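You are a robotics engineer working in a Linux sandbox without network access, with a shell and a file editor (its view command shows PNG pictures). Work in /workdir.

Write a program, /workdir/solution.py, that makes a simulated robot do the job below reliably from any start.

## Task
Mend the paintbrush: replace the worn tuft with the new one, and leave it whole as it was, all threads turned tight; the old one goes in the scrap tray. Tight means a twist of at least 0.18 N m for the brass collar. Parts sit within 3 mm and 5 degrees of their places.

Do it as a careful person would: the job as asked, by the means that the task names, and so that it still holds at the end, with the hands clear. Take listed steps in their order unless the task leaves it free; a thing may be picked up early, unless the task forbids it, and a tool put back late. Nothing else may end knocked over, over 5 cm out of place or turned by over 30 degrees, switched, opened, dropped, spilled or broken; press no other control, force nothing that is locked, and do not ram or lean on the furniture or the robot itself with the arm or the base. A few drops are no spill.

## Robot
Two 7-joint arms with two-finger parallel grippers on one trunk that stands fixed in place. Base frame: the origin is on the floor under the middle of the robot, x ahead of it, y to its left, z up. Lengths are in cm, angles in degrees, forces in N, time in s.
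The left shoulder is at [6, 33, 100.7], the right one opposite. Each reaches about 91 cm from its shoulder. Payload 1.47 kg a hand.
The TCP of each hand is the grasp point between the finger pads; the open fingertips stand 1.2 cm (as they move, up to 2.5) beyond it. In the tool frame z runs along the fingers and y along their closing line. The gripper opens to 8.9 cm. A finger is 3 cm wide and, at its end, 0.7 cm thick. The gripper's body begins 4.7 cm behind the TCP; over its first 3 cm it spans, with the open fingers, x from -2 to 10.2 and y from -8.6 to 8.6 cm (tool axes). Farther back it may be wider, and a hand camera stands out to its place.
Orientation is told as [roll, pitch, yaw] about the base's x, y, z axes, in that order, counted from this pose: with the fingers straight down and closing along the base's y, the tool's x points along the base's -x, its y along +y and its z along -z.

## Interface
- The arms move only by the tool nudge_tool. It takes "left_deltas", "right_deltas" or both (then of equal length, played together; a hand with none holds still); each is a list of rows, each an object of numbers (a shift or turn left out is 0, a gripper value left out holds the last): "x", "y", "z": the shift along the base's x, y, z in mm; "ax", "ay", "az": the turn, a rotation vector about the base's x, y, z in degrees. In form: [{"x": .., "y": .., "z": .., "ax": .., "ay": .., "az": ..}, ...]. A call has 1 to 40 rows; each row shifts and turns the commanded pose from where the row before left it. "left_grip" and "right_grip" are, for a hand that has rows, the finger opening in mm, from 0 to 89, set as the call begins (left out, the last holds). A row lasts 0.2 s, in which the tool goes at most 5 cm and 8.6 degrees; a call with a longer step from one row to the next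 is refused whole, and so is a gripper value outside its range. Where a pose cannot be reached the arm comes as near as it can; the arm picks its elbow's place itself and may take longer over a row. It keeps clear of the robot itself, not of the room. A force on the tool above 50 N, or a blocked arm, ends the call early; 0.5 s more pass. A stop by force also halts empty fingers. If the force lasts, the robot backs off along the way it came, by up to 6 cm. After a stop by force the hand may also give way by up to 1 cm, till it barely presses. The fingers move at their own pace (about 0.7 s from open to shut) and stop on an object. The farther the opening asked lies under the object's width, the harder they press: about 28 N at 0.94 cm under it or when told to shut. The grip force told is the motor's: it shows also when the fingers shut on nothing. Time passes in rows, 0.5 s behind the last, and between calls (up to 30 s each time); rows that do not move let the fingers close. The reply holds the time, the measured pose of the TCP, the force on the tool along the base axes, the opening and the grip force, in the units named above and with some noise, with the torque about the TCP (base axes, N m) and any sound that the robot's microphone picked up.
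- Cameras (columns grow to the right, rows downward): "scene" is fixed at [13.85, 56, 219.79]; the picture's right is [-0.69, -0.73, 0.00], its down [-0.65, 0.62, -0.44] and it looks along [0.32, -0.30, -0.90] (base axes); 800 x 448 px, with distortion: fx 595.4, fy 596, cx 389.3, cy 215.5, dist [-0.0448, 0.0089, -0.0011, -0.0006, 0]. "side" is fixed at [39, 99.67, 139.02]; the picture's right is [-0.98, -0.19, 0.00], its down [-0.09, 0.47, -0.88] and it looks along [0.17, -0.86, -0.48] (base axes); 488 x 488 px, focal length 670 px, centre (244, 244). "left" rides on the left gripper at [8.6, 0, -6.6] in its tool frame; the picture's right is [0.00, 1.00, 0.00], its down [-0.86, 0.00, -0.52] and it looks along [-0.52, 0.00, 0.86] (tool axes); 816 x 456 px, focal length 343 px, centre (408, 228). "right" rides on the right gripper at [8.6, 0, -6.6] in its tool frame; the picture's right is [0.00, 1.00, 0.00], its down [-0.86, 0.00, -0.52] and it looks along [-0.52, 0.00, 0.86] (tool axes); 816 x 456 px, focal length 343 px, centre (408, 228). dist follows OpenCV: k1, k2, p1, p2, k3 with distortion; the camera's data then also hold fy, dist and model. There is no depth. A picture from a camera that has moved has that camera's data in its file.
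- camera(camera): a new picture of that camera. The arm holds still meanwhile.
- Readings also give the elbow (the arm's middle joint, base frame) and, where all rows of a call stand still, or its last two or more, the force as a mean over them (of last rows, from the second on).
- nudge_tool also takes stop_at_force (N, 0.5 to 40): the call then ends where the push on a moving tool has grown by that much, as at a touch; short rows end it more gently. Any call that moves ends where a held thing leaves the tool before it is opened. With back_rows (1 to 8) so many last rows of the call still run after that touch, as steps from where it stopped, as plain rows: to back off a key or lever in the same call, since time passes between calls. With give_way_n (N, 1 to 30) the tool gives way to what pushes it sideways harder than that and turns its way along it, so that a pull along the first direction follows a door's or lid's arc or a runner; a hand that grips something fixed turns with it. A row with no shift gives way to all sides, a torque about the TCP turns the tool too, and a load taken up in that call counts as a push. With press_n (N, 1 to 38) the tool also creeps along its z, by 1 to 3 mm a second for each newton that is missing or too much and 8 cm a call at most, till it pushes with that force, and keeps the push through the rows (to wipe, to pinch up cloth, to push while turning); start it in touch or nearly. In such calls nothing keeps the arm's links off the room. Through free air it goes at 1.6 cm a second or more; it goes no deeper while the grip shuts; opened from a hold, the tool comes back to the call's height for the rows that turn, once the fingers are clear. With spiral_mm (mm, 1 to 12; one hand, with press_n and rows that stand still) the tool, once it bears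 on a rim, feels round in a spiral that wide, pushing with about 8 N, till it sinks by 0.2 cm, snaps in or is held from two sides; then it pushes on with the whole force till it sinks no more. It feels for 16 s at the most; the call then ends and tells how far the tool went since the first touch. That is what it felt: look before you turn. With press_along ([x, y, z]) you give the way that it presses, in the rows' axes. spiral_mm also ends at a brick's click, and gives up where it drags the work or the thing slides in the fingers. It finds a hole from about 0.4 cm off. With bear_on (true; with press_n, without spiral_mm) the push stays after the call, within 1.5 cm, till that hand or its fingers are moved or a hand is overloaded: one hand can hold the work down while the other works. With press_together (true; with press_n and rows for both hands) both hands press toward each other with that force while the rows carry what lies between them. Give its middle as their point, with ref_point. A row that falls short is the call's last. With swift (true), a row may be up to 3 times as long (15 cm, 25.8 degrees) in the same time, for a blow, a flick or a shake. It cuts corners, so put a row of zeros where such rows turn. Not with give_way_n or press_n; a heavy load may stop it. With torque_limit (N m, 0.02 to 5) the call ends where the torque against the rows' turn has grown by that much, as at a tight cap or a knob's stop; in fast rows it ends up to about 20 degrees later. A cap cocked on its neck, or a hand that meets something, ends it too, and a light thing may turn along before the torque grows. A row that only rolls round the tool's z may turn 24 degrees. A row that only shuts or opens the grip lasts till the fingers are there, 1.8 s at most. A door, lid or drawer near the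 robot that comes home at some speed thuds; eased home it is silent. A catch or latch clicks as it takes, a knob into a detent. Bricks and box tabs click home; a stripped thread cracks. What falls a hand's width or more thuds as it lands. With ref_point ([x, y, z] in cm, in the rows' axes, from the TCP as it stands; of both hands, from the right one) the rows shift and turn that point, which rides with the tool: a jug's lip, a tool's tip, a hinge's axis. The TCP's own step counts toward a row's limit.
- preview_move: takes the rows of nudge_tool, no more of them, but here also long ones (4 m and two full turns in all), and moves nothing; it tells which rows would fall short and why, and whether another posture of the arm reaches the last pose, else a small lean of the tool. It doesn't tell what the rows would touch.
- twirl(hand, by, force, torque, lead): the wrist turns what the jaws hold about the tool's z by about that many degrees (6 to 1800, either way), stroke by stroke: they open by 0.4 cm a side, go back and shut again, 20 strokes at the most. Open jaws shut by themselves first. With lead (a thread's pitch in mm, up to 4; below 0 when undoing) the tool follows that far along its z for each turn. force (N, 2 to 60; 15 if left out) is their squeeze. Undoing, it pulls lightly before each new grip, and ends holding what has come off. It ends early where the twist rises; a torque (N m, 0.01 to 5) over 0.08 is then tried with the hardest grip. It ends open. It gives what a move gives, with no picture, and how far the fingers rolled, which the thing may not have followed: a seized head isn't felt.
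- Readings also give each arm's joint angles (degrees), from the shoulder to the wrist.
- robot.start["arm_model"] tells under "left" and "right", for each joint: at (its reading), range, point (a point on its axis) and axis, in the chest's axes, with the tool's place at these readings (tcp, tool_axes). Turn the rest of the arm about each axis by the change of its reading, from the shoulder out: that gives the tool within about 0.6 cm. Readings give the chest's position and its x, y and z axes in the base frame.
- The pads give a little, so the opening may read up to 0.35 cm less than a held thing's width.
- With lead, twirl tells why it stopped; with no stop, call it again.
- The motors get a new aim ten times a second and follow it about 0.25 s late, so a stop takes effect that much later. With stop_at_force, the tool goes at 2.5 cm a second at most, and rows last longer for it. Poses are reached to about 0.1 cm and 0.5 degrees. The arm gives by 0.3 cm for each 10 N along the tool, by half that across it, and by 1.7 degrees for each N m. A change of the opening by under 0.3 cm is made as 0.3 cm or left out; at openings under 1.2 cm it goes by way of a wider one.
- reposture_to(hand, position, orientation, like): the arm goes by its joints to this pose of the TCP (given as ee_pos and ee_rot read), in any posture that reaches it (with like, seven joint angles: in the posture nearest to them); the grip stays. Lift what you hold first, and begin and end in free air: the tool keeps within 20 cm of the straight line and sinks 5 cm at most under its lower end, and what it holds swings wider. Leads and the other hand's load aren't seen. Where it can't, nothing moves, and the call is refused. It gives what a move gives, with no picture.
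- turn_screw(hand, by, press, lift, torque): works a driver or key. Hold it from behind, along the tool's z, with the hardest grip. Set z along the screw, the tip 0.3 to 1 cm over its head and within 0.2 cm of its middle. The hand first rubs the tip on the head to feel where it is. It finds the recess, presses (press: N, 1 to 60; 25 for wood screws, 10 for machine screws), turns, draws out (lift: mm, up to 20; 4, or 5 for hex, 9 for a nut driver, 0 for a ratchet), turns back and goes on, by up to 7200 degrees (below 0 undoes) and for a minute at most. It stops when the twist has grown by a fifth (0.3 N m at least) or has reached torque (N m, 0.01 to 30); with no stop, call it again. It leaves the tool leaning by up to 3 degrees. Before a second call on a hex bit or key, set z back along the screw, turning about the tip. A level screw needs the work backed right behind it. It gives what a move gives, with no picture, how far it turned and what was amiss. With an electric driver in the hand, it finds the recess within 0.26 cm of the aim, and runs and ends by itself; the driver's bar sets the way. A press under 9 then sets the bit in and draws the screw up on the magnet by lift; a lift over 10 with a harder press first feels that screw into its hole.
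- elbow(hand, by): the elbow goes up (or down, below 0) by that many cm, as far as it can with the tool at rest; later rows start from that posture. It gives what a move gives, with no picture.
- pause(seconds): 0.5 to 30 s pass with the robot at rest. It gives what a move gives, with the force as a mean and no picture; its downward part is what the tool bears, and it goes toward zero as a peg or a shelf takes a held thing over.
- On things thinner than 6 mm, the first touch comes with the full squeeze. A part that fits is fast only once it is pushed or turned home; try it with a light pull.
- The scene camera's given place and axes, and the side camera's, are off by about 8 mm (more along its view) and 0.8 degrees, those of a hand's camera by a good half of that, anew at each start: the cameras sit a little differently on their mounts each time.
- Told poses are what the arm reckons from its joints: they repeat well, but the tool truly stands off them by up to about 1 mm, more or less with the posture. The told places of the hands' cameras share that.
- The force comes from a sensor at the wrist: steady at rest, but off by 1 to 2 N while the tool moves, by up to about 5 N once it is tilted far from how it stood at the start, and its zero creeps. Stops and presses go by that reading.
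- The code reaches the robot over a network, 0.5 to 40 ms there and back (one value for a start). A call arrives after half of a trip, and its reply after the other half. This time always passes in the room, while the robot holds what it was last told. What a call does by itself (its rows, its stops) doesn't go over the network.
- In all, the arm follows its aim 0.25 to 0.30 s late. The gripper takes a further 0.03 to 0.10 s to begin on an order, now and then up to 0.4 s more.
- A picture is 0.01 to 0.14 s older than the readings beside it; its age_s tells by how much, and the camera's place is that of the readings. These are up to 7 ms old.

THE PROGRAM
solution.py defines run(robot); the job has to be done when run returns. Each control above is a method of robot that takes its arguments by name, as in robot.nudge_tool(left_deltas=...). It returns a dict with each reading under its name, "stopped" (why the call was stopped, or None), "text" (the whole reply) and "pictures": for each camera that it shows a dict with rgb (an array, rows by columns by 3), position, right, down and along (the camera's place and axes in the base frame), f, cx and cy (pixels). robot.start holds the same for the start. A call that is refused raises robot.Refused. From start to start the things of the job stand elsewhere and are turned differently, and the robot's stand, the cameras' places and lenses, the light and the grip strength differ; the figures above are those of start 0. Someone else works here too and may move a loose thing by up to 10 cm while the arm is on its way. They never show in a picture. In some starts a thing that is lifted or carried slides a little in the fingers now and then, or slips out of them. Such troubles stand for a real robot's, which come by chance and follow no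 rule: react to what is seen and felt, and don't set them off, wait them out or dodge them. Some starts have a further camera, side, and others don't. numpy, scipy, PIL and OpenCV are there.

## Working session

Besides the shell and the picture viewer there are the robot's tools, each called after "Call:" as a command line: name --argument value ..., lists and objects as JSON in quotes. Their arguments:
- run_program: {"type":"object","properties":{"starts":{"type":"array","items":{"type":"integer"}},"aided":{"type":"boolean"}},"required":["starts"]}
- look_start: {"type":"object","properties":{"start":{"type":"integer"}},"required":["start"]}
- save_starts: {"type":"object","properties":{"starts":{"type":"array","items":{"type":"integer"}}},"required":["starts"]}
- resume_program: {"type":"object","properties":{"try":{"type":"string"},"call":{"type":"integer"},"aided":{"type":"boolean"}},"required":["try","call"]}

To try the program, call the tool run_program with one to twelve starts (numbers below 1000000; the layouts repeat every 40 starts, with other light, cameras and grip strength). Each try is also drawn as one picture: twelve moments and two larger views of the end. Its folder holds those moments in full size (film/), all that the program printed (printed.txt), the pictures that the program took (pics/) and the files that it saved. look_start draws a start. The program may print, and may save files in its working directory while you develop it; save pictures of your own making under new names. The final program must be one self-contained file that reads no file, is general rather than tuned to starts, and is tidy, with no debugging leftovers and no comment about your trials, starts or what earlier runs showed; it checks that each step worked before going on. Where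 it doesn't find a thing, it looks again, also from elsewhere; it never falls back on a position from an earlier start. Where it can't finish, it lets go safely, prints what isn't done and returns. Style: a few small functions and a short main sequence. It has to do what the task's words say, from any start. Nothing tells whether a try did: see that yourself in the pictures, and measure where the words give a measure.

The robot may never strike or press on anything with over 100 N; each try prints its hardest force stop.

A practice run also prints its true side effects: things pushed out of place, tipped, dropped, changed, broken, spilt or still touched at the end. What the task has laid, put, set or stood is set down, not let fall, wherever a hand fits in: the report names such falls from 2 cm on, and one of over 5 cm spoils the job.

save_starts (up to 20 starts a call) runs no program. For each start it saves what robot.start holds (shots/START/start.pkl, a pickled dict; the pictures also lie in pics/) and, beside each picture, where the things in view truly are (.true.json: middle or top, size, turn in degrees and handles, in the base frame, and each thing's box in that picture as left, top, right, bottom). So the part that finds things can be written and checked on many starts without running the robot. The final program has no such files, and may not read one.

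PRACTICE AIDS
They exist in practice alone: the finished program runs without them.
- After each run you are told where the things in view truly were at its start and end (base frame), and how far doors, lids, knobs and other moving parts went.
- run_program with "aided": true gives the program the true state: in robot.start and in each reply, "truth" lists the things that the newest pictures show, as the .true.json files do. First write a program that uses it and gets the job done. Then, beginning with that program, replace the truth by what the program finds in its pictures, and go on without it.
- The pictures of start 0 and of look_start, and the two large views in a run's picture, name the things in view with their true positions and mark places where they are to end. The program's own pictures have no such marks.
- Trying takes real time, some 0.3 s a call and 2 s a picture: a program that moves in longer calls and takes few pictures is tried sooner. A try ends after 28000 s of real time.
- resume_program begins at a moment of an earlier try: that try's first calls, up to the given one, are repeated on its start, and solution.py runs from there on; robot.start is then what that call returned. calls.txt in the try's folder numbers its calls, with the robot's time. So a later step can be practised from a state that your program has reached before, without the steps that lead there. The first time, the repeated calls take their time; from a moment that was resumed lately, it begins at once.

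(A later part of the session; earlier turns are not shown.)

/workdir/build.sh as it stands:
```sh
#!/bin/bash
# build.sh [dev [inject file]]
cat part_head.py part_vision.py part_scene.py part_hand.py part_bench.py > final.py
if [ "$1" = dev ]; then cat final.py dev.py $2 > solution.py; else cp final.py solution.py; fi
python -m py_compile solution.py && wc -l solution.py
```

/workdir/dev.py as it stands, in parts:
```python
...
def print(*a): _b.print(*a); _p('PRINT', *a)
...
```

```bash
cd /workdir && cat dev.py && for i in 1 2 3 4 5 6 7 8; do echo "=== inj$i"; cat inj$i.py; done; cat brief.py
```

```text
# ======== dev hook (never part of the final program)
import json as _json, traceback as _tb, functools as _ft, builtins as _b
_DBG = open('debug.txt', 'w'); _LOG = []; _T = {}; _STACK = []; _CLOCK = [0.0]
def _p(*a): _b.print('%6.1f' % _CLOCK[0], '  ' * len(_STACK), *a, file=_DBG, flush=True)
def print(*a): _b.print(*a); _p('PRINT', *a)
def _fmt(x):
    if isinstance(x, Part): return x.name
    if isinstance(x, Hand): return x.side
    if isinstance(x, (Bench, View)): return ''
    if isinstance(x, np.ndarray): return str(np.round(x, 2).tolist()) if x.size < 7 else 'arr'
    if isinstance(x, (tuple, list)): return '(' + ' '.join(map(_fmt, x)) + ')'
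    if isinstance(x, (float, np.floating)): return '%.2f' % x
    if callable(x): return x.__name__
    return str(x)[:70]
def _wrap(name, enter=True):
    f = globals()[name]
    @_ft.wraps(f)
    def g(*a, **k):
        if enter: _p('>', name, *map(_fmt, a))
        _STACK.append(name)
        try: r = f(*a, **k)
        finally: _STACK.pop()
        extra = ''
        if name == 'seen_at' or name == 'find_part':
            t = _T.get(a[1].name.replace('handle', 'paintbrush handle'))
            if t: extra = 'true %s %s tilt %s' % (t['centre'][:2], t['foot_top_z'][0], t['tilt'])
        if name == 'fit_pose':
            t = [l['truth'][a[1].name] for l in _LOG[-4:] if a[1].name in l['truth']]
            extra = 'true %s tilt %s yaw %s' % (t[0]['centre'], t[0]['tilt'], t[0]['yaw']) if t else 'not in view'
            extra += ' fit %.2f' % -_FIT[0]
            if r[0] is not None: extra += ' mid %s lean %.0f' % (_fmt(r[0] + a[1].height / 2 * r[1]), np.degrees(np.arccos(r[1][2])))
            _p('< fit_pose', a[1].name, _fmt(a[2]), '=', 'None' if r[0] is None else '', extra); return r
        if name == 'seen_at':
            if k.get('sure', 0) > 1.1 and r is None: return r
            if k.get('sure', 2) == 1: extra += ' SEATED'
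            ft = r if r is not None else best_near(lambda f: edge_score(a[0], a[1], f), a[2], .5, .05)[0]
            extra += ' col %.2f edge %.2f' % (colour_score(a[0], a[1], ft[None])[0], edge_score(a[0], a[1], ft[None])[0])
        if r is not None or not enter: _p('<', name, *([] if enter else map(_fmt, a)), '=', _fmt(r), extra)
        return r
    globals()[name] = g
for _n in _ENTER if '_ENTER' in globals() else 'survey search_standing search_fallen turn_up search_tray pick park put_down put_on recover remove scrap install unscrew tighten'.split():
    if _n in globals(): _wrap(_n)
for _n in 'find_block calibrate find_tray find_leaflet find_part seen_at choose_grasp choose_turn fit_pose comes_off twist_home'.split():
    if _n in globals(): _wrap(_n, False)
_FIT = [0]; _de = differential_evolution
def differential_evolution(*a, **k):
    r = _de(*a, **k); _FIT[0] = r.fun; return r
_lower = Hand.lower
def _lower2(self, part, pos, hop=0.0):
    r = _lower(self, part, pos, hop); _p('< lower', part.name, _fmt(pos), '%.2f' % r); return r
Hand.lower = _lower2
_share = View.share
def _share2(self, colour, points):
    r = _share(self, colour, points)
    if np.ndim(r) == 0 or _STACK[-1:] == ['comes_off']: _p('share', {GREY: 'grey', BLUE: 'blue', IVORY: 'ivory'}[colour], '%.2f' % r.max())
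    return r
View.share = _share2
class _Spy:
    def __init__(self, robot): self.r = robot; self.start = robot.start; self.Refused = robot.Refused; self.last = robot.start
    def __getattr__(self, name):
        def call(**k):
            if '_inject' in globals(): _inject(self, name, k)
            r = getattr(self.r, name)(**k)
            if 'time_s' in r: _CLOCK[0] = r['time_s']
            if name == 'camera':
                T = {t['name']: t for t in r.get('truth', []) if 'centre' in t}; _T.clear(); _T.update(T); s = k['camera']
                h = [x for x in _BENCH[0].hands if x.side == s][0]
                _LOG.append(dict(tag=' '.join(_STACK), side=s, truth=T, pos=h.pos.tolist(), rot=h.read('ee_rot').tolist(), gap=float(h.read('finger_gap')), mount=h.mount.tolist(), bias=h.bias.tolist(), t=_CLOCK[0]))
            elif name != 'preview_move':
                self.last = r
                s = 'left' if 'left_deltas' in k or k.get('hand') == 'left' else 'right'
                odd = [l for l in r['text'].split('\n') if not l.startswith(('left', 'right', 'chest', 'time_s', 'stops so far')) and 'as much as was asked' not in l and 'torque grew' not in l]
                if odd: _p('TEXT', [o[:200] for o in odd], r[s + '_ee_pos'], r[s + '_joint angles'])
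                if _STACK[-1:] == ['twist_home'] or 'torque_limit' in k and r['stopped']: _p('twist', r[s + '_ft_torque'][2], r[s + '_finger_gap'], r[s + '_ee_rot'][2])
            return r
        return call
_BENCH = []; _init = Bench.__init__
def _init2(self, robot): _init(self, robot); _BENCH[:] = [self]
Bench.__init__ = _init2
_run = run
def run(robot):
    try: _run(_Spy(robot))
    except Exception: _p(_tb.format_exc()); _b.print('CRASH', _tb.format_exc().strip().split('\n')[-1])
    finally: _json.dump(_LOG, open('log.json', 'w'))
=== inj1

# injected drops of the collar in each of its two lifts
_DROP = {}
def _inject(spy, name, k):
    if name != 'nudge_tool': return
    side = 'left' if 'left_deltas' in k else 'right'
    h = [x for x in _BENCH[0].hands if x.side == side][0]; rows = k[side + '_deltas']
    key = _STACK[0] if _STACK else None
    if not h.holds(COLLAR) or _DROP.get(key) or sum(r['z'] for r in rows) < 35: return
    rng = np.random.default_rng(int(abs(h.pos[0]) * 1000))
    n = int(rng.integers(2, len(rows) + 1)) if key == 'unscrew' else int(rng.integers(3, 8))
    spy.r.nudge_tool(**{side + '_deltas': rows[:n]})
    k[side + '_deltas'] = rows[n:] + [{'z': 0}] * 3; k[side + '_grip'] = 50.0
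    _DROP[key] = True; _p('INJECT drop', key, n, len(rows))
=== inj2

# topple parts after a lift, to practise the recovery
_lift = Hand.lift; _DONE = {}; _RNG = []
def _lift2(hand, part):
    _lift(hand, part)
    bench = _BENCH[0]
    if not _RNG: _RNG.append(np.random.default_rng(int(abs(bench.feet[NEW][0]) * 1000)))
    rng = _RNG[0]; key = (part.name, _STACK[0])
    if 'turn_up' in _STACK or key in _DONE or part is RING and rng.random() < .5: return
    _DONE[key] = 1
    if part in (COLLAR, RING) and rng.random() < .5:
        goal = bench.block + rng.uniform(2.5, 6.5) * level(rng.uniform(60, 300))
        _p('INJECT drop', part.name, np.round(goal - bench.block, 1))
        hand.move(travel(goal, hand.tilt), hand.yaw, rng.uniform(-20, 20))
        hand.wait(5, part.width + .6)
    else:
        tilt = 55.0
        for _ in range(200):
            goal = bench.block + rng.uniform([-13, -16, 0], [8, 16, 0]) * rng.uniform(.45, 1)
            if bench.clearance(goal[None], part)[0] < 2.3: continue
            ok = [y for m, y in grips(bench, hand, part, goal, tilt) if 60 < abs(y - hand.yaws(goal)[0]) + 30 < 235]
            if ok: break
        yaw = rng.choice(ok); tcp = tcp_for(part, goal, yaw, tilt)
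        _p('INJECT lay', part.name, np.round(goal - bench.block, 1), round(yaw))
        hand.fly(tcp, yaw, tilt)
        hand.move(tcp + 2.5 * UP, yaw, tilt + 12, pace=1.5)
        hand.move(hand.pos - 8 * UP, pace=.45, stop_at_force=3)
        hand.wait(5, part.width + 2.0)
        hand.rest(); hand.unfold()
    raise Setback('injected')
Hand.lift = _lift2
=== inj3

# natural drops near the brush, to practise the recovery
_lift = Hand.lift; _DONE = {}; _RNG = []
def _lift2(hand, part):
    _lift(hand, part)
    bench = _BENCH[0]
    if not _RNG: _RNG.append(np.random.default_rng(int(abs(bench.feet[NEW][0]) * 1000)))
    rng = _RNG[0]; key = (part.name, _STACK[0])
    allowed = {COLLAR: 2, RING: 1, BRIDLE: int(_STACK[0] == 'mount')}.get(part, 0)
    if 'turn_up' in _STACK or _DONE.get(key, 0) >= allowed: return
    _DONE[key] = _DONE.get(key, 0) + 1
    goal = bench.block + rng.uniform(1.5, 7) * level(rng.uniform(70, 290))
    _p('INJECT drop', part.name, np.round(goal - bench.block, 1))
    hand.fly(goal, hand.yaws(goal)[rng.integers(0, 12)], rng.uniform(-10, 10), within=.5)
    hand.wait(5, part.width + .6)
    raise Setback('injected')
Hand.lift = _lift2
=== inj4

# resume with the collar dropped back on the brush
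_spin = Hand.spin
def _spin2(self, angle, rise=0.0, pace=15, **o):
    r = _spin(self, angle, rise, pace, **o)
    if rise:
        self.look(); t = _T.get('brass collar'); _p('spin', '%.0f' % angle, r, t and (t['centre'], t['foot_top_z'], t['yaw']), self.read('ft_torque')[2])
    return r
Hand.spin = _spin2
def _run(robot):
    bench = Bench(robot)
    for h in bench.hands: h.wait(5, 7.0); h.rise()
    survey(bench)
    t = _T.get('brass collar'); _p('collar', t)
    bench.feet[BRIDLE] = search_standing(bench, BRIDLE); bench.undone = True
    persist(bench, unscrew, COLLAR)
=== inj5

# injected drops of the collar while it is still round the tuft
_N = {'unscrew': 0, 'tighten': 0}; _RNG = []
def _inject(spy, name, k):
    if name != 'nudge_tool': return
    side = 'left' if 'left_deltas' in k else 'right'
    h = [x for x in _BENCH[0].hands if x.side == side][0]; rows = k[side + '_deltas']
    key = _STACK[0] if _STACK else None
    if not _RNG: _RNG.append(np.random.default_rng(int(abs(h.pos[0] * h.pos[1]) * 1000)))
    dz = sum(r['z'] for r in rows)
    if key not in _N or not h.holds(COLLAR) or _N[key] >= (3 if key == 'unscrew' else 1): return
    if key == 'unscrew' and dz > 35: n = int(_RNG[0].integers(0, 3))
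    elif key == 'tighten' and dz < -35 and _STACK[-1] == 'put_on': n = int(_RNG[0].integers(5, len(rows) - 3))
    else: return
    jog = _RNG[0].uniform(-1.2, 1.2, 2)
    spy.r.nudge_tool(**{side + '_deltas': rows[:n] + [{'x': float(jog[0]), 'y': float(jog[1])}]})
    k[side + '_deltas'] = rows[n:] + [{'z': 0}] * 3 if key == 'unscrew' else [{'z': 0}] * 5
    k[side + '_grip'] = 52.0
    _N[key] += 1; _p('INJECT drop', key, n, len(rows), np.round(jog, 1))
=== inj6

# injected drops over the brush, in lifts and in lowerings
_DONE = {}; _RNG = []
def _inject(spy, name, k):
    if name != 'nudge_tool' or not _BENCH or _BENCH[0].block is None: return
    side = 'left' if 'left_deltas' in k else 'right'
    h = [x for x in _BENCH[0].hands if x.side == side][0]; rows = k[side + '_deltas']
    if not _RNG: _RNG.append(np.random.default_rng(int(abs(h.pos[0] * h.pos[1]) * 1000)))
    dz = sum(r['z'] for r in rows); rng = _RNG[0]
    if distance(h.pos, _BENCH[0].block) > 2 or abs(dz) < 30 or h.read('gripper_force') < 8 or 'comes_off' in _STACK: return
    part = min((NEW, RING, COLLAR, BRIDLE), key=lambda p: abs(p.width - h.read('finger_gap')))
    key = part.name, dz > 0
    if key in _DONE: return
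    _DONE[key] = True
    if rng.random() > (0.25 if dz > 0 else 0.7): return
    n = int(rng.integers(1, len(rows))) if dz > 0 else int(rng.integers(len(rows) // 4, len(rows) - 2))
    jog = rng.uniform(-0.7, 0.7, 2)
    spy.r.nudge_tool(**{side + '_deltas': rows[:n] + [{'x': float(jog[0]), 'y': float(jog[1])}]})
    k[side + '_deltas'] = rows[n:] + [{'z': 0}] * 3 if dz > 0 else [{'z': 0}] * 5
    k[side + '_grip'] = 10 * part.width + 7
    _p('INJECT drop', key, n, len(rows), np.round(jog, 1))
=== inj7

# look from all four sides at each check
_seated = seated
def seated(bench, part):
    out = []
    for turn in 24, 16, 8, 0:
        v = bench.use(bench.main).peer(bench.block, turn)
        for q in (part, {NEW: RING, RING: COLLAR, COLLAR: BRIDLE}.get(part)):
            if q is None: continue
            f = seen_at.__wrapped__(v, q, bench.seat(q), 0.6, sure=0)
            out.append('%s%d %s' % ('' if q is part else 'not', turn, 'None' if f is None else '%.2f/%.2f' % (colour_score(v, q, f[None])[0] + edge_score(v, q, f[None])[0], distance(f, bench.block))))
    _p('FOUR', part.name, '; '.join(sorted(out, key=lambda s: s[0] == 'n')))
    return _seated(bench, part)
# other wrist turns
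def persist(bench, step, part, *arguments, _f=persist):
    def shifted(bench, *a):
        bench.turn = (bench.turn + (8, 16)[int(bench.block[1] * 7) % 2]) % 24
        return step(bench, *a)
    return _f(bench, shifted, part, *arguments)
=== inj8

# shuffle the parked parts through tight spots before the ring goes back
_persist = persist
def _tight(bench, part, rng):
    for _ in range(3000):
        spot = bench.block + np.array([rng.uniform(-12, 9), rng.uniform(-12, 12), 0])
        gap = bench.clearance(spot[None] + .3 * UP, part)[0] - part.width / 2
        if 0.6 < gap < 1.8 and not bench.in_tray(spot) and distance(spot, bench.block) < 10 and choose_grasp(bench, part, spot):
            _p('INJECT', part.name, _fmt(spot - bench.block), '%.1f' % gap); return spot
def _shift(bench, part, spot):
    hand = take(bench, part, spot)
    put_down(bench, hand, part, spot, carry(bench, hand, part, spot, hand.tilt))
def persist(bench, step, part, *a):
    if part is RING and step.__name__ == 'install':
        rng = np.random.default_rng(int(abs(bench.block[0]) * 1e4) % 10000)
        for p in (RING, COLLAR, BRIDLE) * 3:
            _persist(bench, _shift, p, _tight(bench, p, rng))
    return _persist(bench, step, part, *a)
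import sys,glob,re,numpy as np
for run in sorted(sum([glob.glob(f'runs/{a}*') for a in sys.argv[1:]],[])):
    L=open(run+'/debug.txt').read().split('\n'); out=[]; low=[]; tw=[]; sh={}; sc=[]
    for i,l in enumerate(L):
        s=re.sub(' +',' ',l).strip()
        if 'PRINT' in l and 'mended' not in l or 'TEXT' in l or 'Error' in l or '= None' in l and 'find_part' not in l or '= False' in l or 'INJECT' in l: out.append(s[:170])
        m=re.search(r'seen_at +(\w+ ?\w*) \[.*= \[.* col (\S+) edge (\S+)',l)
        if m: sc.append((float(m[2]),float(m[3]),m[1]))
        if m and 'SEATED' in l: sh.setdefault('seated',[]).append(round(float(m[2])+float(m[3]),2))
        m2=re.search(r' fit (\S+) mid',l)
        if m2: sh.setdefault('fit',[]).append(float(m2[1]))
        if '< lower' in l: low.append(s.split()[-1].replace('0.','.'))
        if ' share ' in l: sh.setdefault(s.split()[2],[]).append(float(s.split()[3]))
        if ' twist ' in l: tw.append(s.split()[2])
    gr=[re.search(r'= \((\w)\w+ \S+ (\S+)\)',l).group(1,2) for l in L if 'choose_grasp' in l and 'None' not in l]
    print(run[9:],L[-2][:22].strip(),'| low',' '.join(x for x in low if abs(float(x))>.15),'| tw',tw[-1:],'|',''.join(a+b.strip('0') for a,b in gr),'|',{k:min(v) for k,v in sh.items()},sc and min(sc),sc and min(sc,key=lambda x:x[1]))
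    for o in out[:10]: print('     ',o)
```

```bash
cd /workdir && ./build.sh dev inj8.py
```

```text
1111 solution.py
```

Call:
run_program --starts '[2039,2049,2003,2012]' --aided true

```text
start 2039: the program ran to its end; ended at 981 s after 624 calls; force stops 0; side effects: none; picture: runs/050_start2039/film.png
truly, at the start (base frame, cm): new tuft middle [69.0, -6.9, 77.7], turned 72.0 degrees; twine bridle middle [65.0, 1.0, 87.9], turned -90.0 degrees; brass collar middle [65.0, 1.0, 85.8], turned -90.0 degrees; worn tuft middle [65.0, 1.0, 88.2], turned -90.0 degrees; scrap tray top [62.9, 17.3, 74.4], turned -104.0 degrees
truly, at the end (base frame, cm): new tuft middle [65.0, 1.0, 88.2], turned 114.0 degrees; clamp ring middle [71.3, 8.0, 74.4], turned -72.0 degrees; twine bridle middle [65.8, -6.3, 74.9], turned 19.0 degrees; brass collar middle [71.6, -6.3, 75.1], turned 57.0 degrees; worn tuft middle [63.1, 17.8, 78.1], turned -76.0 degrees; scrap tray top [62.9, 17.3, 74.4], turned -104.0 degrees; paintbrush handle middle [65.0, 1.0, 79.9], turned -90.0 degrees; paintbrush leaflet middle [87.7, 3.4, 87.3], turned -91.0 degrees; madder red t-shirt middle [53.2, 50.4, 76.6], its own corners (two of the hem, then the upper outer ends) [[55.0, 49.6, 74.1], [51.6, 55.5, 74.1], [49.4, 59.1, 74.5], [59.8, 43.1, 74.1]], the middle of its top edge [53.2, 61.9, 74.1], 24% lying open; short cane middle [73.7, -32.8, 77.8], turned -90.0 degrees; scrap tray middle [62.9, 17.3, 75.3], turned -104.0 degrees; short cane middle [73.7, -36.9, 77.8], turned -90.0 degrees; locking peg middle [69.1, -36.9, 76.5], turned -90.0 degrees; short cane middle [73.7, -41.0, 77.8], turned -90.0 degrees; short cane middle [73.7, -45.1, 77.8], turned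 -90.0 degrees; locking peg middle [69.1, -45.1, 76.5], turned -90.0 degrees
Trying again: the new tuft doesn't go on.
Trying again: the new tuft is not between the fingers.
CRASH TypeError: 'NoneType' object is not subscriptable

start 2049: the program ran to its end; ended at 996 s after 580 calls; force stops 0; side effects: none; picture: runs/050_start2049/film.png
truly, at the start (base frame, cm): new tuft middle [67.5, 13.0, 77.7], turned 5.0 degrees; twine bridle middle [60.0, 11.0, 87.9], turned -90.0 degrees; brass collar middle [60.0, 11.0, 85.8], turned -90.0 degrees; worn tuft middle [60.0, 11.0, 88.2], turned -90.0 degrees; scrap tray top [55.7, 23.7, 74.4], turned -63.0 degrees; scrap tray middle [55.7, 23.7, 75.3], turned -63.0 degrees; paintbrush handle middle [60.0, 11.0, 79.9], turned -90.0 degrees; madder red t-shirt middle [48.2, 60.4, 76.6], its own corners (two of the hem, then the upper outer ends) [[50.0, 59.7, 74.1], [46.6, 65.5, 74.1], [44.4, 69.1, 74.5], [54.8, 53.1, 74.1]], the middle of its top edge [48.1, 71.9, 74.1], 24% lying open; brush stock middle [51.1, -33.0, 75.1], turned -90.0 degrees; short cane middle [68.7, -22.8, 77.8], turned -90.0 degrees
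truly, at the end (base frame, cm): new tuft middle [60.0, 11.0, 88.2], turned -170.0 degrees; twine bridle middle [59.9, 10.9, 87.9], turned 169.0 degrees; brass collar middle [60.0, 11.0, 85.8], turned -112.0 degrees; worn tuft middle [55.7, 24.8, 78.1], turned -78.0 degrees; scrap tray top [56.0, 24.2, 74.4], turned -64.0 degrees; madder red t-shirt middle [48.2, 60.4, 76.6], its own corners (two of the hem, then the upper outer ends) [[50.0, 59.7, 74.1], [46.6, 65.5, 74.1], [44.4, 69.1, 74.5], [54.8, 53.1, 74.1]], the middle of its top edge [48.1, 71.9, 74.1], 24% lying open; locking peg middle [64.1, -35.1, 76.5], turned -90.0 degrees; brush stock middle [51.1, -33.0, 75.1], turned -90.0 degrees; short cane middle [68.7, -39.2, 77.8], turned -90.0 degrees; brush yoke middle [52.0, -68.0, 74.5], turned -87.0 degrees; short cane middle [68.7, -35.1, 77.8], turned -90.0 degrees; short cane middle [68.7, -31.0, 77.8], turned -90.0 degrees; locking peg middle [64.1, -26.9, 76.5], turned -90.0 degrees; scrap tray middle [56.0, 24.2, 75.3], turned -64.0 degrees; short cane middle [68.7, -26.9, 77.8], turned -90.0 degrees; rake brush leaflet middle [84.4, -50.0, 87.3], turned -90.0 degrees
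Trying again: the right hand was stopped in row 1 (right hand): the force on the tool changed by as much as was asked; the commanded pose now lies on the row's line, as far along as the tool got.
Trying again: the left hand was stopped in row 2 (left hand): the force on the tool changed by as much as was asked; the commanded pose now lies on the row's line, as far along as the tool got.
The brush is mended.

start 2003: the program ran to its end; ended at 656 s after 368 calls; force stops 0; side effects: none; picture: runs/050_start2003/film.png
truly, at the start (base frame, cm): new tuft middle [57.0, 11.2, 77.7], turned 137.0 degrees; twine bridle middle [65.0, 1.0, 87.9], turned -90.0 degrees; brass collar middle [65.0, 1.0, 85.8], turned -90.0 degrees; worn tuft middle [65.0, 1.0, 88.2], turned -90.0 degrees; scrap tray top [67.1, 19.8, 74.4], turned -92.0 degrees; scrap tray middle [67.1, 19.8, 75.3], turned -92.0 degrees; paintbrush handle middle [65.0, 1.0, 79.9], turned -90.0 degrees; madder red t-shirt middle [53.2, 50.4, 76.6], its own corners (two of the hem, then the upper outer ends) [[55.0, 49.6, 74.1], [51.6, 55.5, 74.1], [49.4, 59.1, 74.5], [59.8, 43.1, 74.1]], the middle of its top edge [53.2, 61.9, 74.1], 24% lying open
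truly, at the end (base frame, cm): new tuft middle [65.0, 1.0, 88.2], turned 131.0 degrees; clamp ring middle [57.7, -3.8, 74.4], turned -46.0 degrees; twine bridle middle [58.8, 0.1, 74.9], turned -87.0 degrees; brass collar middle [57.6, 6.1, 75.1], turned 29.0 degrees; worn tuft middle [67.2, 20.5, 78.1], turned -86.0 degrees; scrap tray top [67.1, 19.8, 74.4], turned -92.0 degrees; paintbrush handle middle [65.0, 1.0, 79.9], turned -90.0 degrees; madder red t-shirt middle [53.2, 50.4, 76.6], its own corners (two of the hem, then the upper outer ends) [[55.0, 49.6, 74.1], [51.6, 55.5, 74.1], [49.4, 59.1, 74.5], [59.8, 43.1, 74.1]], the middle of its top edge [53.2, 61.9, 74.1], 24% lying open; scrap tray middle [67.1, 19.8, 75.3], turned -92.0 degrees; paintbrush leaflet middle [87.6, -2.8, 87.3], turned -94.0 degrees
CRASH TypeError: 'NoneType' object is not subscriptable

start 2012: the program ran to its end; ended at 944 s after 540 calls; force stops 0; side effects: none; picture: runs/050_start2012/film.png
truly, at the start (base frame, cm): new tuft middle [56.6, 6.1, 77.7], turned -111.0 degrees; twine bridle middle [65.0, 1.0, 87.9], turned -90.0 degrees; brass collar middle [65.0, 1.0, 85.8], turned -90.0 degrees; worn tuft middle [65.0, 1.0, 88.2], turned -90.0 degrees; scrap tray top [59.7, 18.9, 74.4], turned -60.0 degrees; scrap tray middle [59.7, 18.9, 75.3], turned -60.0 degrees; paintbrush handle middle [65.0, 1.0, 79.9], turned -90.0 degrees; madder red t-shirt middle [53.2, 50.4, 76.6], its own corners (two of the hem, then the upper outer ends) [[55.0, 49.7, 74.1], [51.6, 55.5, 74.1], [49.4, 59.1, 74.5], [59.8, 43.1, 74.1]], the middle of its top edge [53.1, 61.9, 74.1], 24% lying open
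truly, at the end (base frame, cm): new tuft middle [65.0, 1.0, 88.2], turned -110.0 degrees; twine bridle middle [65.1, 1.0, 87.9], turned -136.0 degrees; brass collar middle [65.0, 1.0, 85.8], turned -177.0 degrees; worn tuft middle [59.7, 19.5, 78.1], turned -75.0 degrees; scrap tray top [59.7, 18.9, 74.4], turned -60.0 degrees; madder red t-shirt middle [53.2, 50.4, 76.6], its own corners (two of the hem, then the upper outer ends) [[55.0, 49.7, 74.1], [51.6, 55.5, 74.1], [49.4, 59.1, 74.5], [59.8, 43.1, 74.1]], the middle of its top edge [53.1, 61.9, 74.1], 24% lying open; brush stock middle [56.1, -43.0, 75.1], turned -90.0 degrees; locking peg middle [69.1, -45.1, 76.5], turned -90.0 degrees; locking peg middle [69.1, -36.9, 76.5], turned -90.0 degrees; short cane middle [73.7, -49.2, 77.8], turned -90.0 degrees; short cane middle [73.7, -45.1, 77.8], turned -90.0 degrees; short cane middle [73.7, -41.0, 77.8], turned -90.0 degrees; short cane middle [73.7, -36.9, 77.8], turned -90.0 degrees; short cane middle [73.7, -32.8, 77.8], turned -90.0 degrees; brush yoke middle [57.0, -78.0, 74.5], turned -87.0 degrees; scrap tray middle [59.7, 18.9, 75.3], turned -60.0 degrees
The brush is mended.
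```

```bash
cd /workdir && python brief.py 050; tail -22 runs/050_start2039/debug.txt | cut -c1-200; echo; tail -18 runs/050_start2003/debug.txt | cut -c1-200
```

```text
    return step(bench, part, *arguments)
  File "solution.py", line 1104, in _shift
    hand = take(bench, part, spot)
  File "solution.py", line 768, in take
    grasp = choose_grasp(bench, part, goal)
  File "solution.py", line 1030, in g
    try: r = f(*a, **k)
             ~^^^^^^^^^
  File "solution.py", line 729, in choose_grasp
    here, there = (max(grips(bench, hand, part, foot, tilt), default=None)
    ^^^^^^^^^^^
  File "solution.py", line 729, in <genexpr>
    here, there = (max(grips(bench, hand, part, foot, tilt), default=None)
                   ~~~^^^^^^^^^^^^^^^^^^^^^^^^^^^^^^^^^^^^^^^^^^^^^^^^^^^^
  File "solution.py", line 716, in grips
    for turn, yaw in enumerate(hand.yaws(foot)):
                               ~~~~~~~~~^^^^^^
  File "solution.py", line 370, in yaws
    x, y = place[:2] - self.shoulder[:2]
           ~~~~~^^^^
TypeError: 'NoneType' object is not subscriptable


    grasp = choose_grasp(bench, part, goal)
  File "solution.py", line 1030, in g
    try: r = f(*a, **k)
             ~^^^^^^^^^
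  File "solution.py", line 729, in choose_grasp
    here, there = (max(grips(bench, hand, part, foot, tilt), default=None)
    ^^^^^^^^^^^
  File "solution.py", line 729, in <genexpr>
    here, there = (max(grips(bench, hand, part, foot, tilt), default=None)
                   ~~~^^^^^^^^^^^^^^^^^^^^^^^^^^^^^^^^^^^^^^^^^^^^^^^^^^^^
  File "solution.py", line 716, in grips
    for turn, yaw in enumerate(hand.yaws(foot)):
                               ~~~~~~~~~^^^^^^
  File "solution.py", line 370, in yaws
    x, y = place[:2] - self.shoulder[:2]
           ~~~~~^^^^
TypeError: 'NoneType' object is not subscriptable
Traceback (most recent call last):
  File "/workdir/brief.py", line 15, in <module>
    gr=[re.search(r'= \((\w)\w+ \S+ (\S+)\)',l).group(1,2) for l in L if 'choose_grasp' in l and 'None' not in l]
        ^^^^^^^^^^^^^^^^^^^^^^^^^^^^^^^^^^^^^^^^^^^^^
AttributeError: 'NoneType' object has no attribute 'group'
```

```bash
cd /workdir && grep -n -B14 -A3 "PRINT Trying" runs/050_start2049/debug.txt | cut -c1-220; echo ------; grep -n -B45 -A30 "doesn't go on" runs/050_start2039/debug.txt | cut -c1-200 | grep -v "< lower" 
```

```text
128- 474.7    < seen_at  twine bridle [66.25, 4.18, 74.0] 1.40 = [66.33, 4.04, 74.0] true [66.3, 4.1] 74.0 tilt 0 col 0.83 edge 0.78
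129- 482.7    < seen_at  twine bridle [66.33, 4.04, 74.0] 1.40 = [66.23, 4.2, 74.0] true [66.3, 4.1] 74.0 tilt 0 col 0.92 edge 0.70
130- 491.1  < pick = left 
131- 494.4  > put_down  left twine bridle [60.97, 3.1, 74.0] [60.97, 3.1, 76.81]
132- 505.2    < lower twine bridle [60.97, 3.1, 76.81] 0.00
133- 509.3    < seen_at  twine bridle [60.97, 3.1, 74.0] 1.40 = [60.95, 2.94, 74.0] true [60.9, 3.0] 74.0 tilt 0 col 0.79 edge 0.77
134- 509.3  < put_down =  
135- 509.3  < choose_grasp  clamp ring [52.08, 9.13, 74.0] = (right -6.37 -24) 
136- 509.3  INJECT clamp ring [-7.94, -1.85, 0.0] 0.9
137- 509.3  < choose_grasp  clamp ring [52.08, 9.13, 74.0] = (right -6.37 -24) 
138- 509.3  > pick  clamp ring right -6.37 -24
139- 527.7    < calibrate (   ) [60.02, 10.98, 74.0] = ([0.14, -0.48, 0.66, 0.0, 0.0, 0.0] [60.04, 11.1, 74.0]) 
140- 537.4    < seen_at  clamp ring [53.52, 12.31, 74.0] 1.40 = [53.34, 12.25, 74.0] true [53.3, 12.3] 74.0 tilt 0 col 0.69 edge 0.66
141- 547.5    < seen_at  clamp ring [53.34, 12.25, 74.0] 1.40 = [53.5, 12.29, 74.0] true [53.3, 12.3] 74.0 tilt 0 col 0.44 edge 0.76
142: 549.9  PRINT Trying again: the right hand was stopped in row 1 (right hand): the force on the tool changed by as much as was asked; the commanded pose now lies on the row's line, as far along as the tool got.
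143- 549.9  > recover  clamp ring
144- 554.8    > search_fallen  clamp ring [52.91, 12.41, 96.04]
145- 584.4      < fit_pose clamp ring [53.22, 12.18, 74.0] =  true [53.3, 12.3, 74.4] tilt 0 yaw -91.0 fit 1.73 mid [53.35, 12.25, 74.59] lean 0
--
161- 654.1    < seen_at  brass collar [53.89, 4.43, 74.0] 1.40 = [53.95, 4.63, 74.0] true [53.9, 4.5] 74.0 tilt 0 col 0.69 edge 0.75
162- 661.1  < pick = left 
163- 664.6  > put_down  left brass collar [67.13, 4.29, 74.0] [67.13, 4.29, 76.98]
164- 675.4    < lower brass collar [67.13, 4.29, 76.98] 0.03
165- 679.7    < seen_at  brass collar [67.13, 4.29, 74.0] 1.40 = [67.03, 4.25, 74.0] true [67.0, 4.3] 74.0 tilt 0 col 0.90 edge 0.80
166- 679.7  < put_down =  
167- 679.7  < choose_grasp  twine bridle [66.05, 13.6, 74.0] = None 
168- 679.7  < choose_grasp  twine bridle [52.34, 13.25, 74.0] = None 
169- 679.7  < choose_grasp  twine bridle [55.31, 4.07, 74.0] = (left 91.45 0) 
170- 679.7  INJECT twine bridle [-4.71, -6.91, 0.0] 0.7
171- 679.7  < choose_grasp  twine bridle [55.31, 4.07, 74.0] = (left 91.45 0) 
172- 679.7  > pick  twine bridle left 91.45 0
173- 685.6    < seen_at  twine bridle [60.97, 3.1, 74.0] 1.40 = [60.95, 3.0, 74.0] true [60.9, 3.0] 74.0 tilt 0 col 0.80 edge 0.77
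174- 696.6    < seen_at  twine bridle [60.95, 3.0, 74.0] 1.40 = [61.01, 3.16, 74.0] true [60.9, 3.0] 74.0 tilt 0 col 0.93 edge 0.67
175: 700.0  PRINT Trying again: the left hand was stopped in row 2 (left hand): the force on the tool changed by as much as was asked; the commanded pose now lies on the row's line, as far along as the tool got.
176- 700.0  > recover  twine bridle
177- 704.8    > search_fallen  twine bridle [61.01, 3.17, 95.71]
178- 730.0      < fit_pose twine bridle [60.82, 2.98, 74.0] =  true [60.9, 3.0, 74.9] tilt 0 yaw -147.0 fit 1.59 mid [60.83, 2.93, 74.8] lean 0
------
55- 225.6      < seen_at  worn tuft [62.94, 17.85, 74.4] 1.40 = [63.1, 17.89, 74.4] true [63.1, 17.8] 74.4 tilt 0 col 0.57 edge 0.65
56- 225.6    < put_down =  
57- 225.6    share blue 0.75
58- 225.6  > install  new tuft handle
59- 225.6    < choose_grasp  new tuft [65.0, 0.99, 84.5] = (right -267.53 -12) 
60- 225.6    > pick  new tuft right -267.53 -12
61- 240.9      < calibrate (   ) [65.0, 0.99, 74.0] = ([-0.09, 0.04, 0.16, -0.0, -0.0, 0.01] [65.0, 0.91, 74.0]) 
62- 245.8      < seen_at  new tuft [68.99, -6.95, 74.0] 1.40 = [69.05, -6.85, 74.0] true [69.0, -6.9] 74.0 tilt 0 col 0.68 edge 0.66
63- 254.5      < seen_at  new tuft [69.05, -6.85, 74.0] 1.40 = [68.99, -6.93, 74.0] true [69.0, -6.9] 74.0 tilt 0 col 0.66 edge 0.71
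64- 262.2    < pick = right 
65- 262.2    > put_on  right new tuft handle
66- 274.4      < seen_at  handle [65.0, 0.99, 83.9] = [65.04, 0.95, 83.9] true [65.0, 1.0] 74.6 tilt 0 col 0.52 edge 0.75
68- 278.1      < seen_at  new tuft [65.04, 0.95, 85.3] = [64.38, 0.97, 85.3] true [65.0, 1.0] 84.5 tilt 1 col 0.28 edge 0.60
100: 392.6  PRINT Trying again: the new tuft doesn't go on.
101- 392.6  > recover  new tuft
102- 393.8    > park  right new tuft
103- 396.9      share grey 1.00
104- 396.9      > put_down  right new tuft [52.0, -16.01, 74.0] [51.69, -15.96, 80.07]
106- 410.3        < seen_at  new tuft [52.0, -16.01, 74.0] 1.40 = [52.04, -16.13, 74.0] true [54.7, -16.6] 73.0 tilt 96 col 0.42 edge 0.61
107- 410.3      < put_down =  
108- 410.3    < park =  
109- 410.3  < recover =  
110- 410.3  > install  new tuft handle
111- 410.3    < choose_grasp  new tuft [65.0, 0.99, 84.5] = (left -16.82 0) 
112- 410.3    > pick  new tuft left -16.82 0
113- 419.5      < seen_at  new tuft [52.0, -16.01, 74.0] 1.40 = [52.02, -16.13, 74.0] true [54.7, -16.6] 73.0 tilt 96 col 0.36 edge 0.62
114- 428.1      < seen_at  new tuft [52.02, -16.13, 74.0] 1.40 = [52.02, -16.09, 74.0] true [54.7, -16.6] 73.0 tilt 96 col 0.35 edge 0.57
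115- 435.5  PRINT Trying again: the new tuft is not between the fingers.
116- 435.5  > recover  new tuft
117- 440.3    > search_fallen  new tuft [51.99, -16.11, 95.61]
118- 466.8      < fit_pose new tuft [55.0, -16.21, 74.0] =  true [54.7, -16.6, 75.2] tilt 96 yaw -120.0 fit 1.22 mid [54.68, -16.58, 75.44] lean 93
119- 466.8    < search_fallen = ([51.04, -15.95, 75.56] [0.98, -0.17, -0.05]) 
120- 466.8    > turn_up  new tuft [51.04, -15.95, 75.56] [0.98, -0.17, -0.05]
121- 466.8      < choose_turn  new tuft [51.04, -15.95, 75.56] [0.98, -0.17, -0.05] = (right -189.26 -30 50.00) 
123- 516.9    > search_fallen  new tuft [52.0, -16.01, 74.0]
124- 550.9      < fit_pose new tuft [52.2, -16.61, 74.0] =  true [52.1, -16.5, 77.7] tilt 0 yaw 95.0 fit 1.26 mid [52.06, -16.5, 77.57] lean 0
125- 550.9    < search_fallen = ([52.06, -16.5, 74.0] [0.0, 0.0, 1.0]) 
126- 550.9  > install  new tuft handle
127- 550.9    < choose_grasp  new tuft [65.0, 0.99, 84.5] = (left 62.94 0) 
128- 550.9    > pick  new tuft left 62.94 0
129- 557.6      < seen_at  new tuft [52.06, -16.5, 74.0] 1.40 = [52.04, -16.62, 74.0] true [52.1, -16.5] 74.0 tilt 0 col 0.62 edge 0.65
130- 564.9      < seen_at  new tuft [52.04, -16.62, 74.0] 1.40 = [52.0, -16.5, 74.0] true [52.1, -16.5] 74.0 tilt 0 col 0.64 edge 0.62
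```

```bash
cd /workdir && ls runs/050_start2049 runs/050_start2049/film | head -40; awk '$0 ~ /5[34][0-9]\.|69[0-9]\.|70[0-1]\./' runs/050_start2049/calls.txt | cut -c1-260 | head -40; sed -n 66,106p runs/050_start2039/debug.txt | grep lower | awk '{print $NF}' | tr '\n' ' '
```

```text
runs/050_start2049:
calls.txt
debug.txt
film
film.png
log.json
pics
printed.txt
solution.py

runs/050_start2049/film:
00_0s.png
01_35s.png
02_75s.png
03_112s.png
04_165s.png
05_231s.png
06_322s.png
07_445s.png
08_612s.png
09_720s.png
10_854s.png
11_996s.png
309 530.0 s nudge_tool
310 536.0 s nudge_tool
311 537.4 s nudge_tool
312 537.4 s camera
313 538.3 s nudge_tool
314 539.1 s nudge_tool
315 540.0 s nudge_tool
316 547.5 s nudge_tool
317 547.5 s camera
318 548.4 s nudge_tool
319 549.9 s nudge_tool
383 695.1 s nudge_tool
384 695.9 s nudge_tool
385 696.6 s nudge_tool
386 696.7 s camera
387 697.6 s nudge_tool
388 698.3 s nudge_tool
389 700.0 s nudge_tool
390 701.8 s nudge_tool
1.32 1.35 1.35 1.35 1.31 1.34 1.33 1.34 1.36 1.35 1.34 1.33 1.35 1.35 1.33 1.33 1.35 1.36 1.37 1.89 1.83 1.90 1.94 1.95 1.92 2.01 2.00 2.00 1.93 1.79 1.87 1.68 1.30 
```

```bash
cd /workdir && cat > solution.py <<'EOF'
import numpy as np
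def run(robot):
    s = robot.start
    for side in ("left", "right"):
        print({k: v for k, v in s.items() if k.startswith(side)})
    for cam in ("scene", "side", "left", "right"):
        try: robot.camera(camera=cam)
        except Exception as e: print(cam, e)
EOF
```

```text
(no output)
```

Call:
resume_program --try "050_start2049" --call 319

```text
start 2049: the program ran to its end; ended at 550 s after 4 calls; force stops 0; side effects: scrap tray is still touched; picture: runs/051_start2049/film.png
truly, at the start (base frame, cm): new tuft middle [67.5, 13.0, 77.7], turned 5.0 degrees; twine bridle middle [60.0, 11.0, 87.9], turned -90.0 degrees; brass collar middle [60.0, 11.0, 85.8], turned -90.0 degrees; worn tuft middle [60.0, 11.0, 88.2], turned -90.0 degrees; scrap tray top [55.7, 23.7, 74.4], turned -63.0 degrees; scrap tray middle [55.7, 23.7, 75.3], turned -63.0 degrees; paintbrush handle middle [60.0, 11.0, 79.9], turned -90.0 degrees; madder red t-shirt middle [48.2, 60.4, 76.6], its own corners (two of the hem, then the upper outer ends) [[50.0, 59.7, 74.1], [46.6, 65.5, 74.1], [44.4, 69.1, 74.5], [54.8, 53.1, 74.1]], the middle of its top edge [48.1, 71.9, 74.1], 24% lying open; brush stock middle [51.1, -33.0, 75.1], turned -90.0 degrees; short cane middle [68.7, -22.8, 77.8], turned -90.0 degrees
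truly, at the end (base frame, cm): new tuft middle [60.0, 11.0, 88.2], turned -169.0 degrees; clamp ring middle [53.3, 12.3, 74.4], turned -91.0 degrees; twine bridle middle [60.9, 3.0, 74.9], turned -147.0 degrees; brass collar middle [53.9, 4.5, 75.1], turned 94.0 degrees; worn tuft middle [55.7, 24.6, 78.1], turned -78.0 degrees; scrap tray top [56.0, 23.9, 74.4], turned -63.0 degrees; paintbrush handle middle [60.0, 11.0, 79.9], turned -90.0 degrees; scrap tray middle [56.0, 23.9, 75.3], turned -63.0 degrees; madder red t-shirt middle [48.2, 60.4, 76.6], its own corners (two of the hem, then the upper outer ends) [[50.0, 59.7, 74.1], [46.6, 65.5, 74.1], [44.4, 69.1, 74.5], [54.8, 53.1, 74.1]], the middle of its top edge [48.1, 71.9, 74.1], 24% lying open; paintbrush leaflet middle [83.8, 12.1, 87.3], turned -92.0 degrees; short cane middle [68.7, -22.8, 77.8], turned -90.0 degrees; locking peg middle [64.1, -26.9, 76.5], turned -90.0 degrees; short cane middle [68.7, -26.9, 77.8], turned -90.0 degrees
{'left_ee_pos': [49.98, 50.05, 103.04], 'left_ee_rot': [-0.3, 0.3, 60.0], 'left_contact_force': [0.0, -0.6, 0.4], 'left_ft_torque': [0.07, 0.0, -0.01], 'left_finger_gap': 4.8, 'left_gripper_force': 0.1, 'left_joint angles': [-1.0, -1.5, -20.1, 108.0, 0.0, 73.4, -141.2], 'left_elbow': [10.09, 34.89, 130.09]}
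{'right_ee_pos': [53.0, 12.55, 77.85], 'right_ee_rot': [0.3, -24.1, -6.6], 'right_contact_force': [0.1, 0.0, -0.8], 'right_ft_torque': [0.0, -0.03, 0.0], 'right_finger_gap': 5.6, 'right_gripper_force': 0.2, 'right_joint angles': [58.2, 42.0, -12.1, 95.5, -23.0, 31.4, -104.9], 'right_elbow': [19.31, -13.7, 119.11], "right joints allow a turn about the tool's z of": [330.0, -80.0]}
```

Call:
resume_program --try "050_start2049" --call 389

```text
start 2049: the program ran to its end; ended at 700 s after 4 calls; force stops 0; side effects: mop collar is still touched; picture: runs/052_start2049/film.png
truly, at the start (base frame, cm): new tuft middle [67.5, 13.0, 77.7], turned 5.0 degrees; twine bridle middle [60.0, 11.0, 87.9], turned -90.0 degrees; brass collar middle [60.0, 11.0, 85.8], turned -90.0 degrees; worn tuft middle [60.0, 11.0, 88.2], turned -90.0 degrees; scrap tray top [55.7, 23.7, 74.4], turned -63.0 degrees; scrap tray middle [55.7, 23.7, 75.3], turned -63.0 degrees; paintbrush handle middle [60.0, 11.0, 79.9], turned -90.0 degrees; madder red t-shirt middle [48.2, 60.4, 76.6], its own corners (two of the hem, then the upper outer ends) [[50.0, 59.7, 74.1], [46.6, 65.5, 74.1], [44.4, 69.1, 74.5], [54.8, 53.1, 74.1]], the middle of its top edge [48.1, 71.9, 74.1], 24% lying open; brush stock middle [51.1, -33.0, 75.1], turned -90.0 degrees; short cane middle [68.7, -22.8, 77.8], turned -90.0 degrees
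truly, at the end (base frame, cm): new tuft middle [60.0, 11.0, 88.2], turned -169.0 degrees; clamp ring middle [52.0, 9.4, 74.4], turned -143.0 degrees; twine bridle middle [60.9, 3.0, 74.9], turned -147.0 degrees; brass collar middle [67.0, 4.3, 75.1], turned 20.0 degrees; worn tuft middle [55.7, 24.8, 78.1], turned -78.0 degrees; scrap tray top [56.0, 24.2, 74.4], turned -64.0 degrees; paintbrush handle middle [60.0, 11.0, 79.9], turned -90.0 degrees; scrap tray middle [56.0, 24.2, 75.3], turned -64.0 degrees; paintbrush leaflet middle [83.8, 12.1, 87.3], turned -92.0 degrees; short cane middle [68.7, -22.8, 77.8], turned -90.0 degrees; locking peg middle [64.1, -26.9, 76.5], turned -90.0 degrees; short cane middle [68.7, -26.9, 77.8], turned -90.0 degrees; brush stock middle [51.1, -33.0, 75.1], turned -90.0 degrees; locking peg middle [64.1, -35.1, 76.5], turned -90.0 degrees; short cane middle [68.7, -39.2, 77.8], turned -90.0 degrees; brush yoke middle [52.0, -68.0, 74.5], turned -87.0 degrees
{'left_ee_pos': [61.05, 3.16, 77.84], 'left_ee_rot': [-0.1, 0.2, 91.4], 'left_contact_force': [-1.1, -0.5, 1.2], 'left_ft_torque': [0.07, -0.09, -0.01], 'left_finger_gap': 5.12, 'left_gripper_force': 0.1, 'left_joint angles': [20.4, 43.3, 10.3, 87.3, -9.0, 50.0, -54.9], 'left_elbow': [27.99, 23.79, 118.49], "left joints allow a turn about the tool's z of": [140.0, -260.0]}
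{'right_ee_pos': [49.99, -49.91, 103.05], 'right_ee_rot': [0.0, -0.3, -60.0], 'right_contact_force': [0.0, -0.3, -0.5], 'right_ft_torque': [0.04, 0.0, -0.01], 'right_finger_gap': 5.2, 'right_gripper_force': 0.1, 'right_joint angles': [36.1, -3.0, -55.8, 108.4, -2.8, 73.1, -138.8], 'right_elbow': [9.71, -35.7, 130.11]}
```

```bash
cd /workdir && cat slides.py; cat evalscene.py; cat ds2.py | head -40; grep -h "lower new tuft" runs/*/debug.txt | awk '{print $NF}' | sort -n | uniq -c | tail -32 | tr '\n' ' '
```

```text
import sys,glob,json,numpy as np
from scipy.spatial.transform import Rotation as R
for run in sorted(sum([glob.glob(f'runs/{a}_*') for a in sys.argv[1:]],[])):
    try: L=json.load(open(run+'/log.json'))
    except Exception: continue
    ref=None
    for l in L:
        w=l['tag'].split(' ',1)
        if w[0] in('gripped','test','lifted','carried','low','down') and w[1] in l['truth']:
            t=l['truth'][w[1]]
            r=R.from_euler('xyz',l['rot'],degrees=True)*R.from_euler('y',180,degrees=True)
            o=r.inv().apply(np.array(t['centre'])-l['pos'])
            if w[0] in('gripped','test'): ref=o; tl=t['tilt']
            elif np.linalg.norm(o-ref)>0.22 or abs(t['tilt']-tl)>2: print(run,l['tag'],np.round(o-ref,2),'tilt',t['tilt'],'gap',l['gap'])
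exec(open('part_head.py').read()+open('part_vision.py').read()+open('part_scene.py').read())
import pickle,collections,sys,time
from ds import rgb
D=pickle.load(open('ds.pkl','rb'))
runs=collections.defaultdict(list)
for l in D: runs[l['run'],l['side']].append(l)
for (run,side),L in runs.items():
    if len(L)<12: continue
    T={}
    for l in L[:5]: T.update(l['truth'])
    b=np.r_[L[0]['brush'],74]
    v0=View({**L[0]['pic'],'rgb':rgb(L[0])}); V=[v0]+[View({**l['pic'],'rgb':rgb(l)},v0.grey) for l in L[1:5]]
    blk=find_block(V[:1]); ok=blk is not None
    if not ok: blk=find_block(V[:2])
    c=calibrate([V[0]]+V[2:],blk)
    if c is None: print(run,'calib failed'); continue
    for v in V: v.aim(c[0],np.zeros(3))
    # error at the hover point against the all-views calibration
    l=L[2]; P=np.array(l['pos'])-[0,0,4]; ref=View({**l['pic'],'rgb':rgb(l)},v0.grey).aim(l['q'],np.zeros(3))
    e=(V[2].project(P)-ref.project(P))/343*13
    tr=find_tray([V[0]]+V[2:],c[1]); t=T['scrap tray']
    p,n=find_leaflet(V[2:],c[1]); lf=T['paintbrush leaflet']; a=level(lf['yaw']+90.); foot=np.array(lf['centre'])-a*lf['size'][1]/2
    spots=c[1]+grid(np.arange(-20,18,.5),np.arange(-32,30,.5),[0]); spots=spots[(spots-p)@n<-1]
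    S=np.max([colour_score(v,NEW,spots) for v in V],0); nt=np.array(T['new tuft']['centre'][:2]); far=np.linalg.norm(spots[:,:2]-nt,axis=1)>2.5
    print(run[5:],'blk',ok,np.round((blk-b)[:2],1),'cal',np.round((c[1]-b)[:2],2),np.round(e,2),'tray',None if tr is None else (np.round(tr[0][:2]-t['centre'][:2],1).tolist(),round((tr[1]-t['yaw']+90)%180-90)),'leaf %.1f %.0f'%((p-foot)@a,np.degrees(np.arctan2(n[1],n[0]))-lf['yaw']-90),'tuft %.2f other %.2f'%(S[~far].max(),S[far].max()))
"""Views of dev runs of the real program."""
import json,glob,os,cv2,numpy as np
exec(open('/workdir/final.py').read())
def load(run):
    run=glob.glob(f'/workdir/runs/{run}')[0]
    L=json.load(open(f'{run}/log.json'))
    fs=[f for f in sorted(glob.glob(f'{run}/pics/*.json')) if ('left' in f or 'right' in f) and not os.path.basename(f).startswith('000') and 'true' not in f]
    assert len(fs)==len(L),(run,len(fs),len(L))
    grey={}
    for f,l in zip(fs,L):
        l['file']=f[:-5]+'.png'; l['pic']=json.load(open(f)); l['run']=os.path.basename(run)
        if l['side'] not in grey: grey[l['side']]=View({**l['pic'],'rgb':rgb(l)}).grey
        l['grey']=grey[l['side']]
    return L
def rgb(l): return cv2.imread(l['file'])[...,::-1]
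def view(l): return View({**l['pic'],'rgb':rgb(l)},l['grey']).aim(np.array(l['mount']),np.array(l['bias']))
def sheet(ls,out='/workdir/v/a.png',cols=2,crop=None,scale=1):
    from mont import mont
    ims=[]
    for l in ls:
        im=cv2.rotate(l['im'] if 'im' in l else cv2.imread(l['file']),cv2.ROTATE_180)
        if crop: im=im[crop[1]:crop[3],crop[0]:crop[2]].copy()
        cv2.putText(im,l['run'][4:]+' %.0f'%l['t'],(3,im.shape[0]-6),0,0.5,(0,255,0),1); ims.append(im)
    mont(ims,out,cols,scale)
      6 0.77      11 0.78       6 0.79       1 0.80       1 0.81       1 0.82       3 0.83       8 0.84       8 0.85       7 0.86       1 0.87       2 0.88       1 1.30       1 1.31       1 1.32       4 1.33       3 1.34       7 1.35       2 1.36       1 1.37       1 1.68       1 1.79       1 1.83       1 1.87       1 1.89       1 1.90       1 1.92       1 1.93       1 1.94       1 1.95       2 2.00       1 2.01 
```

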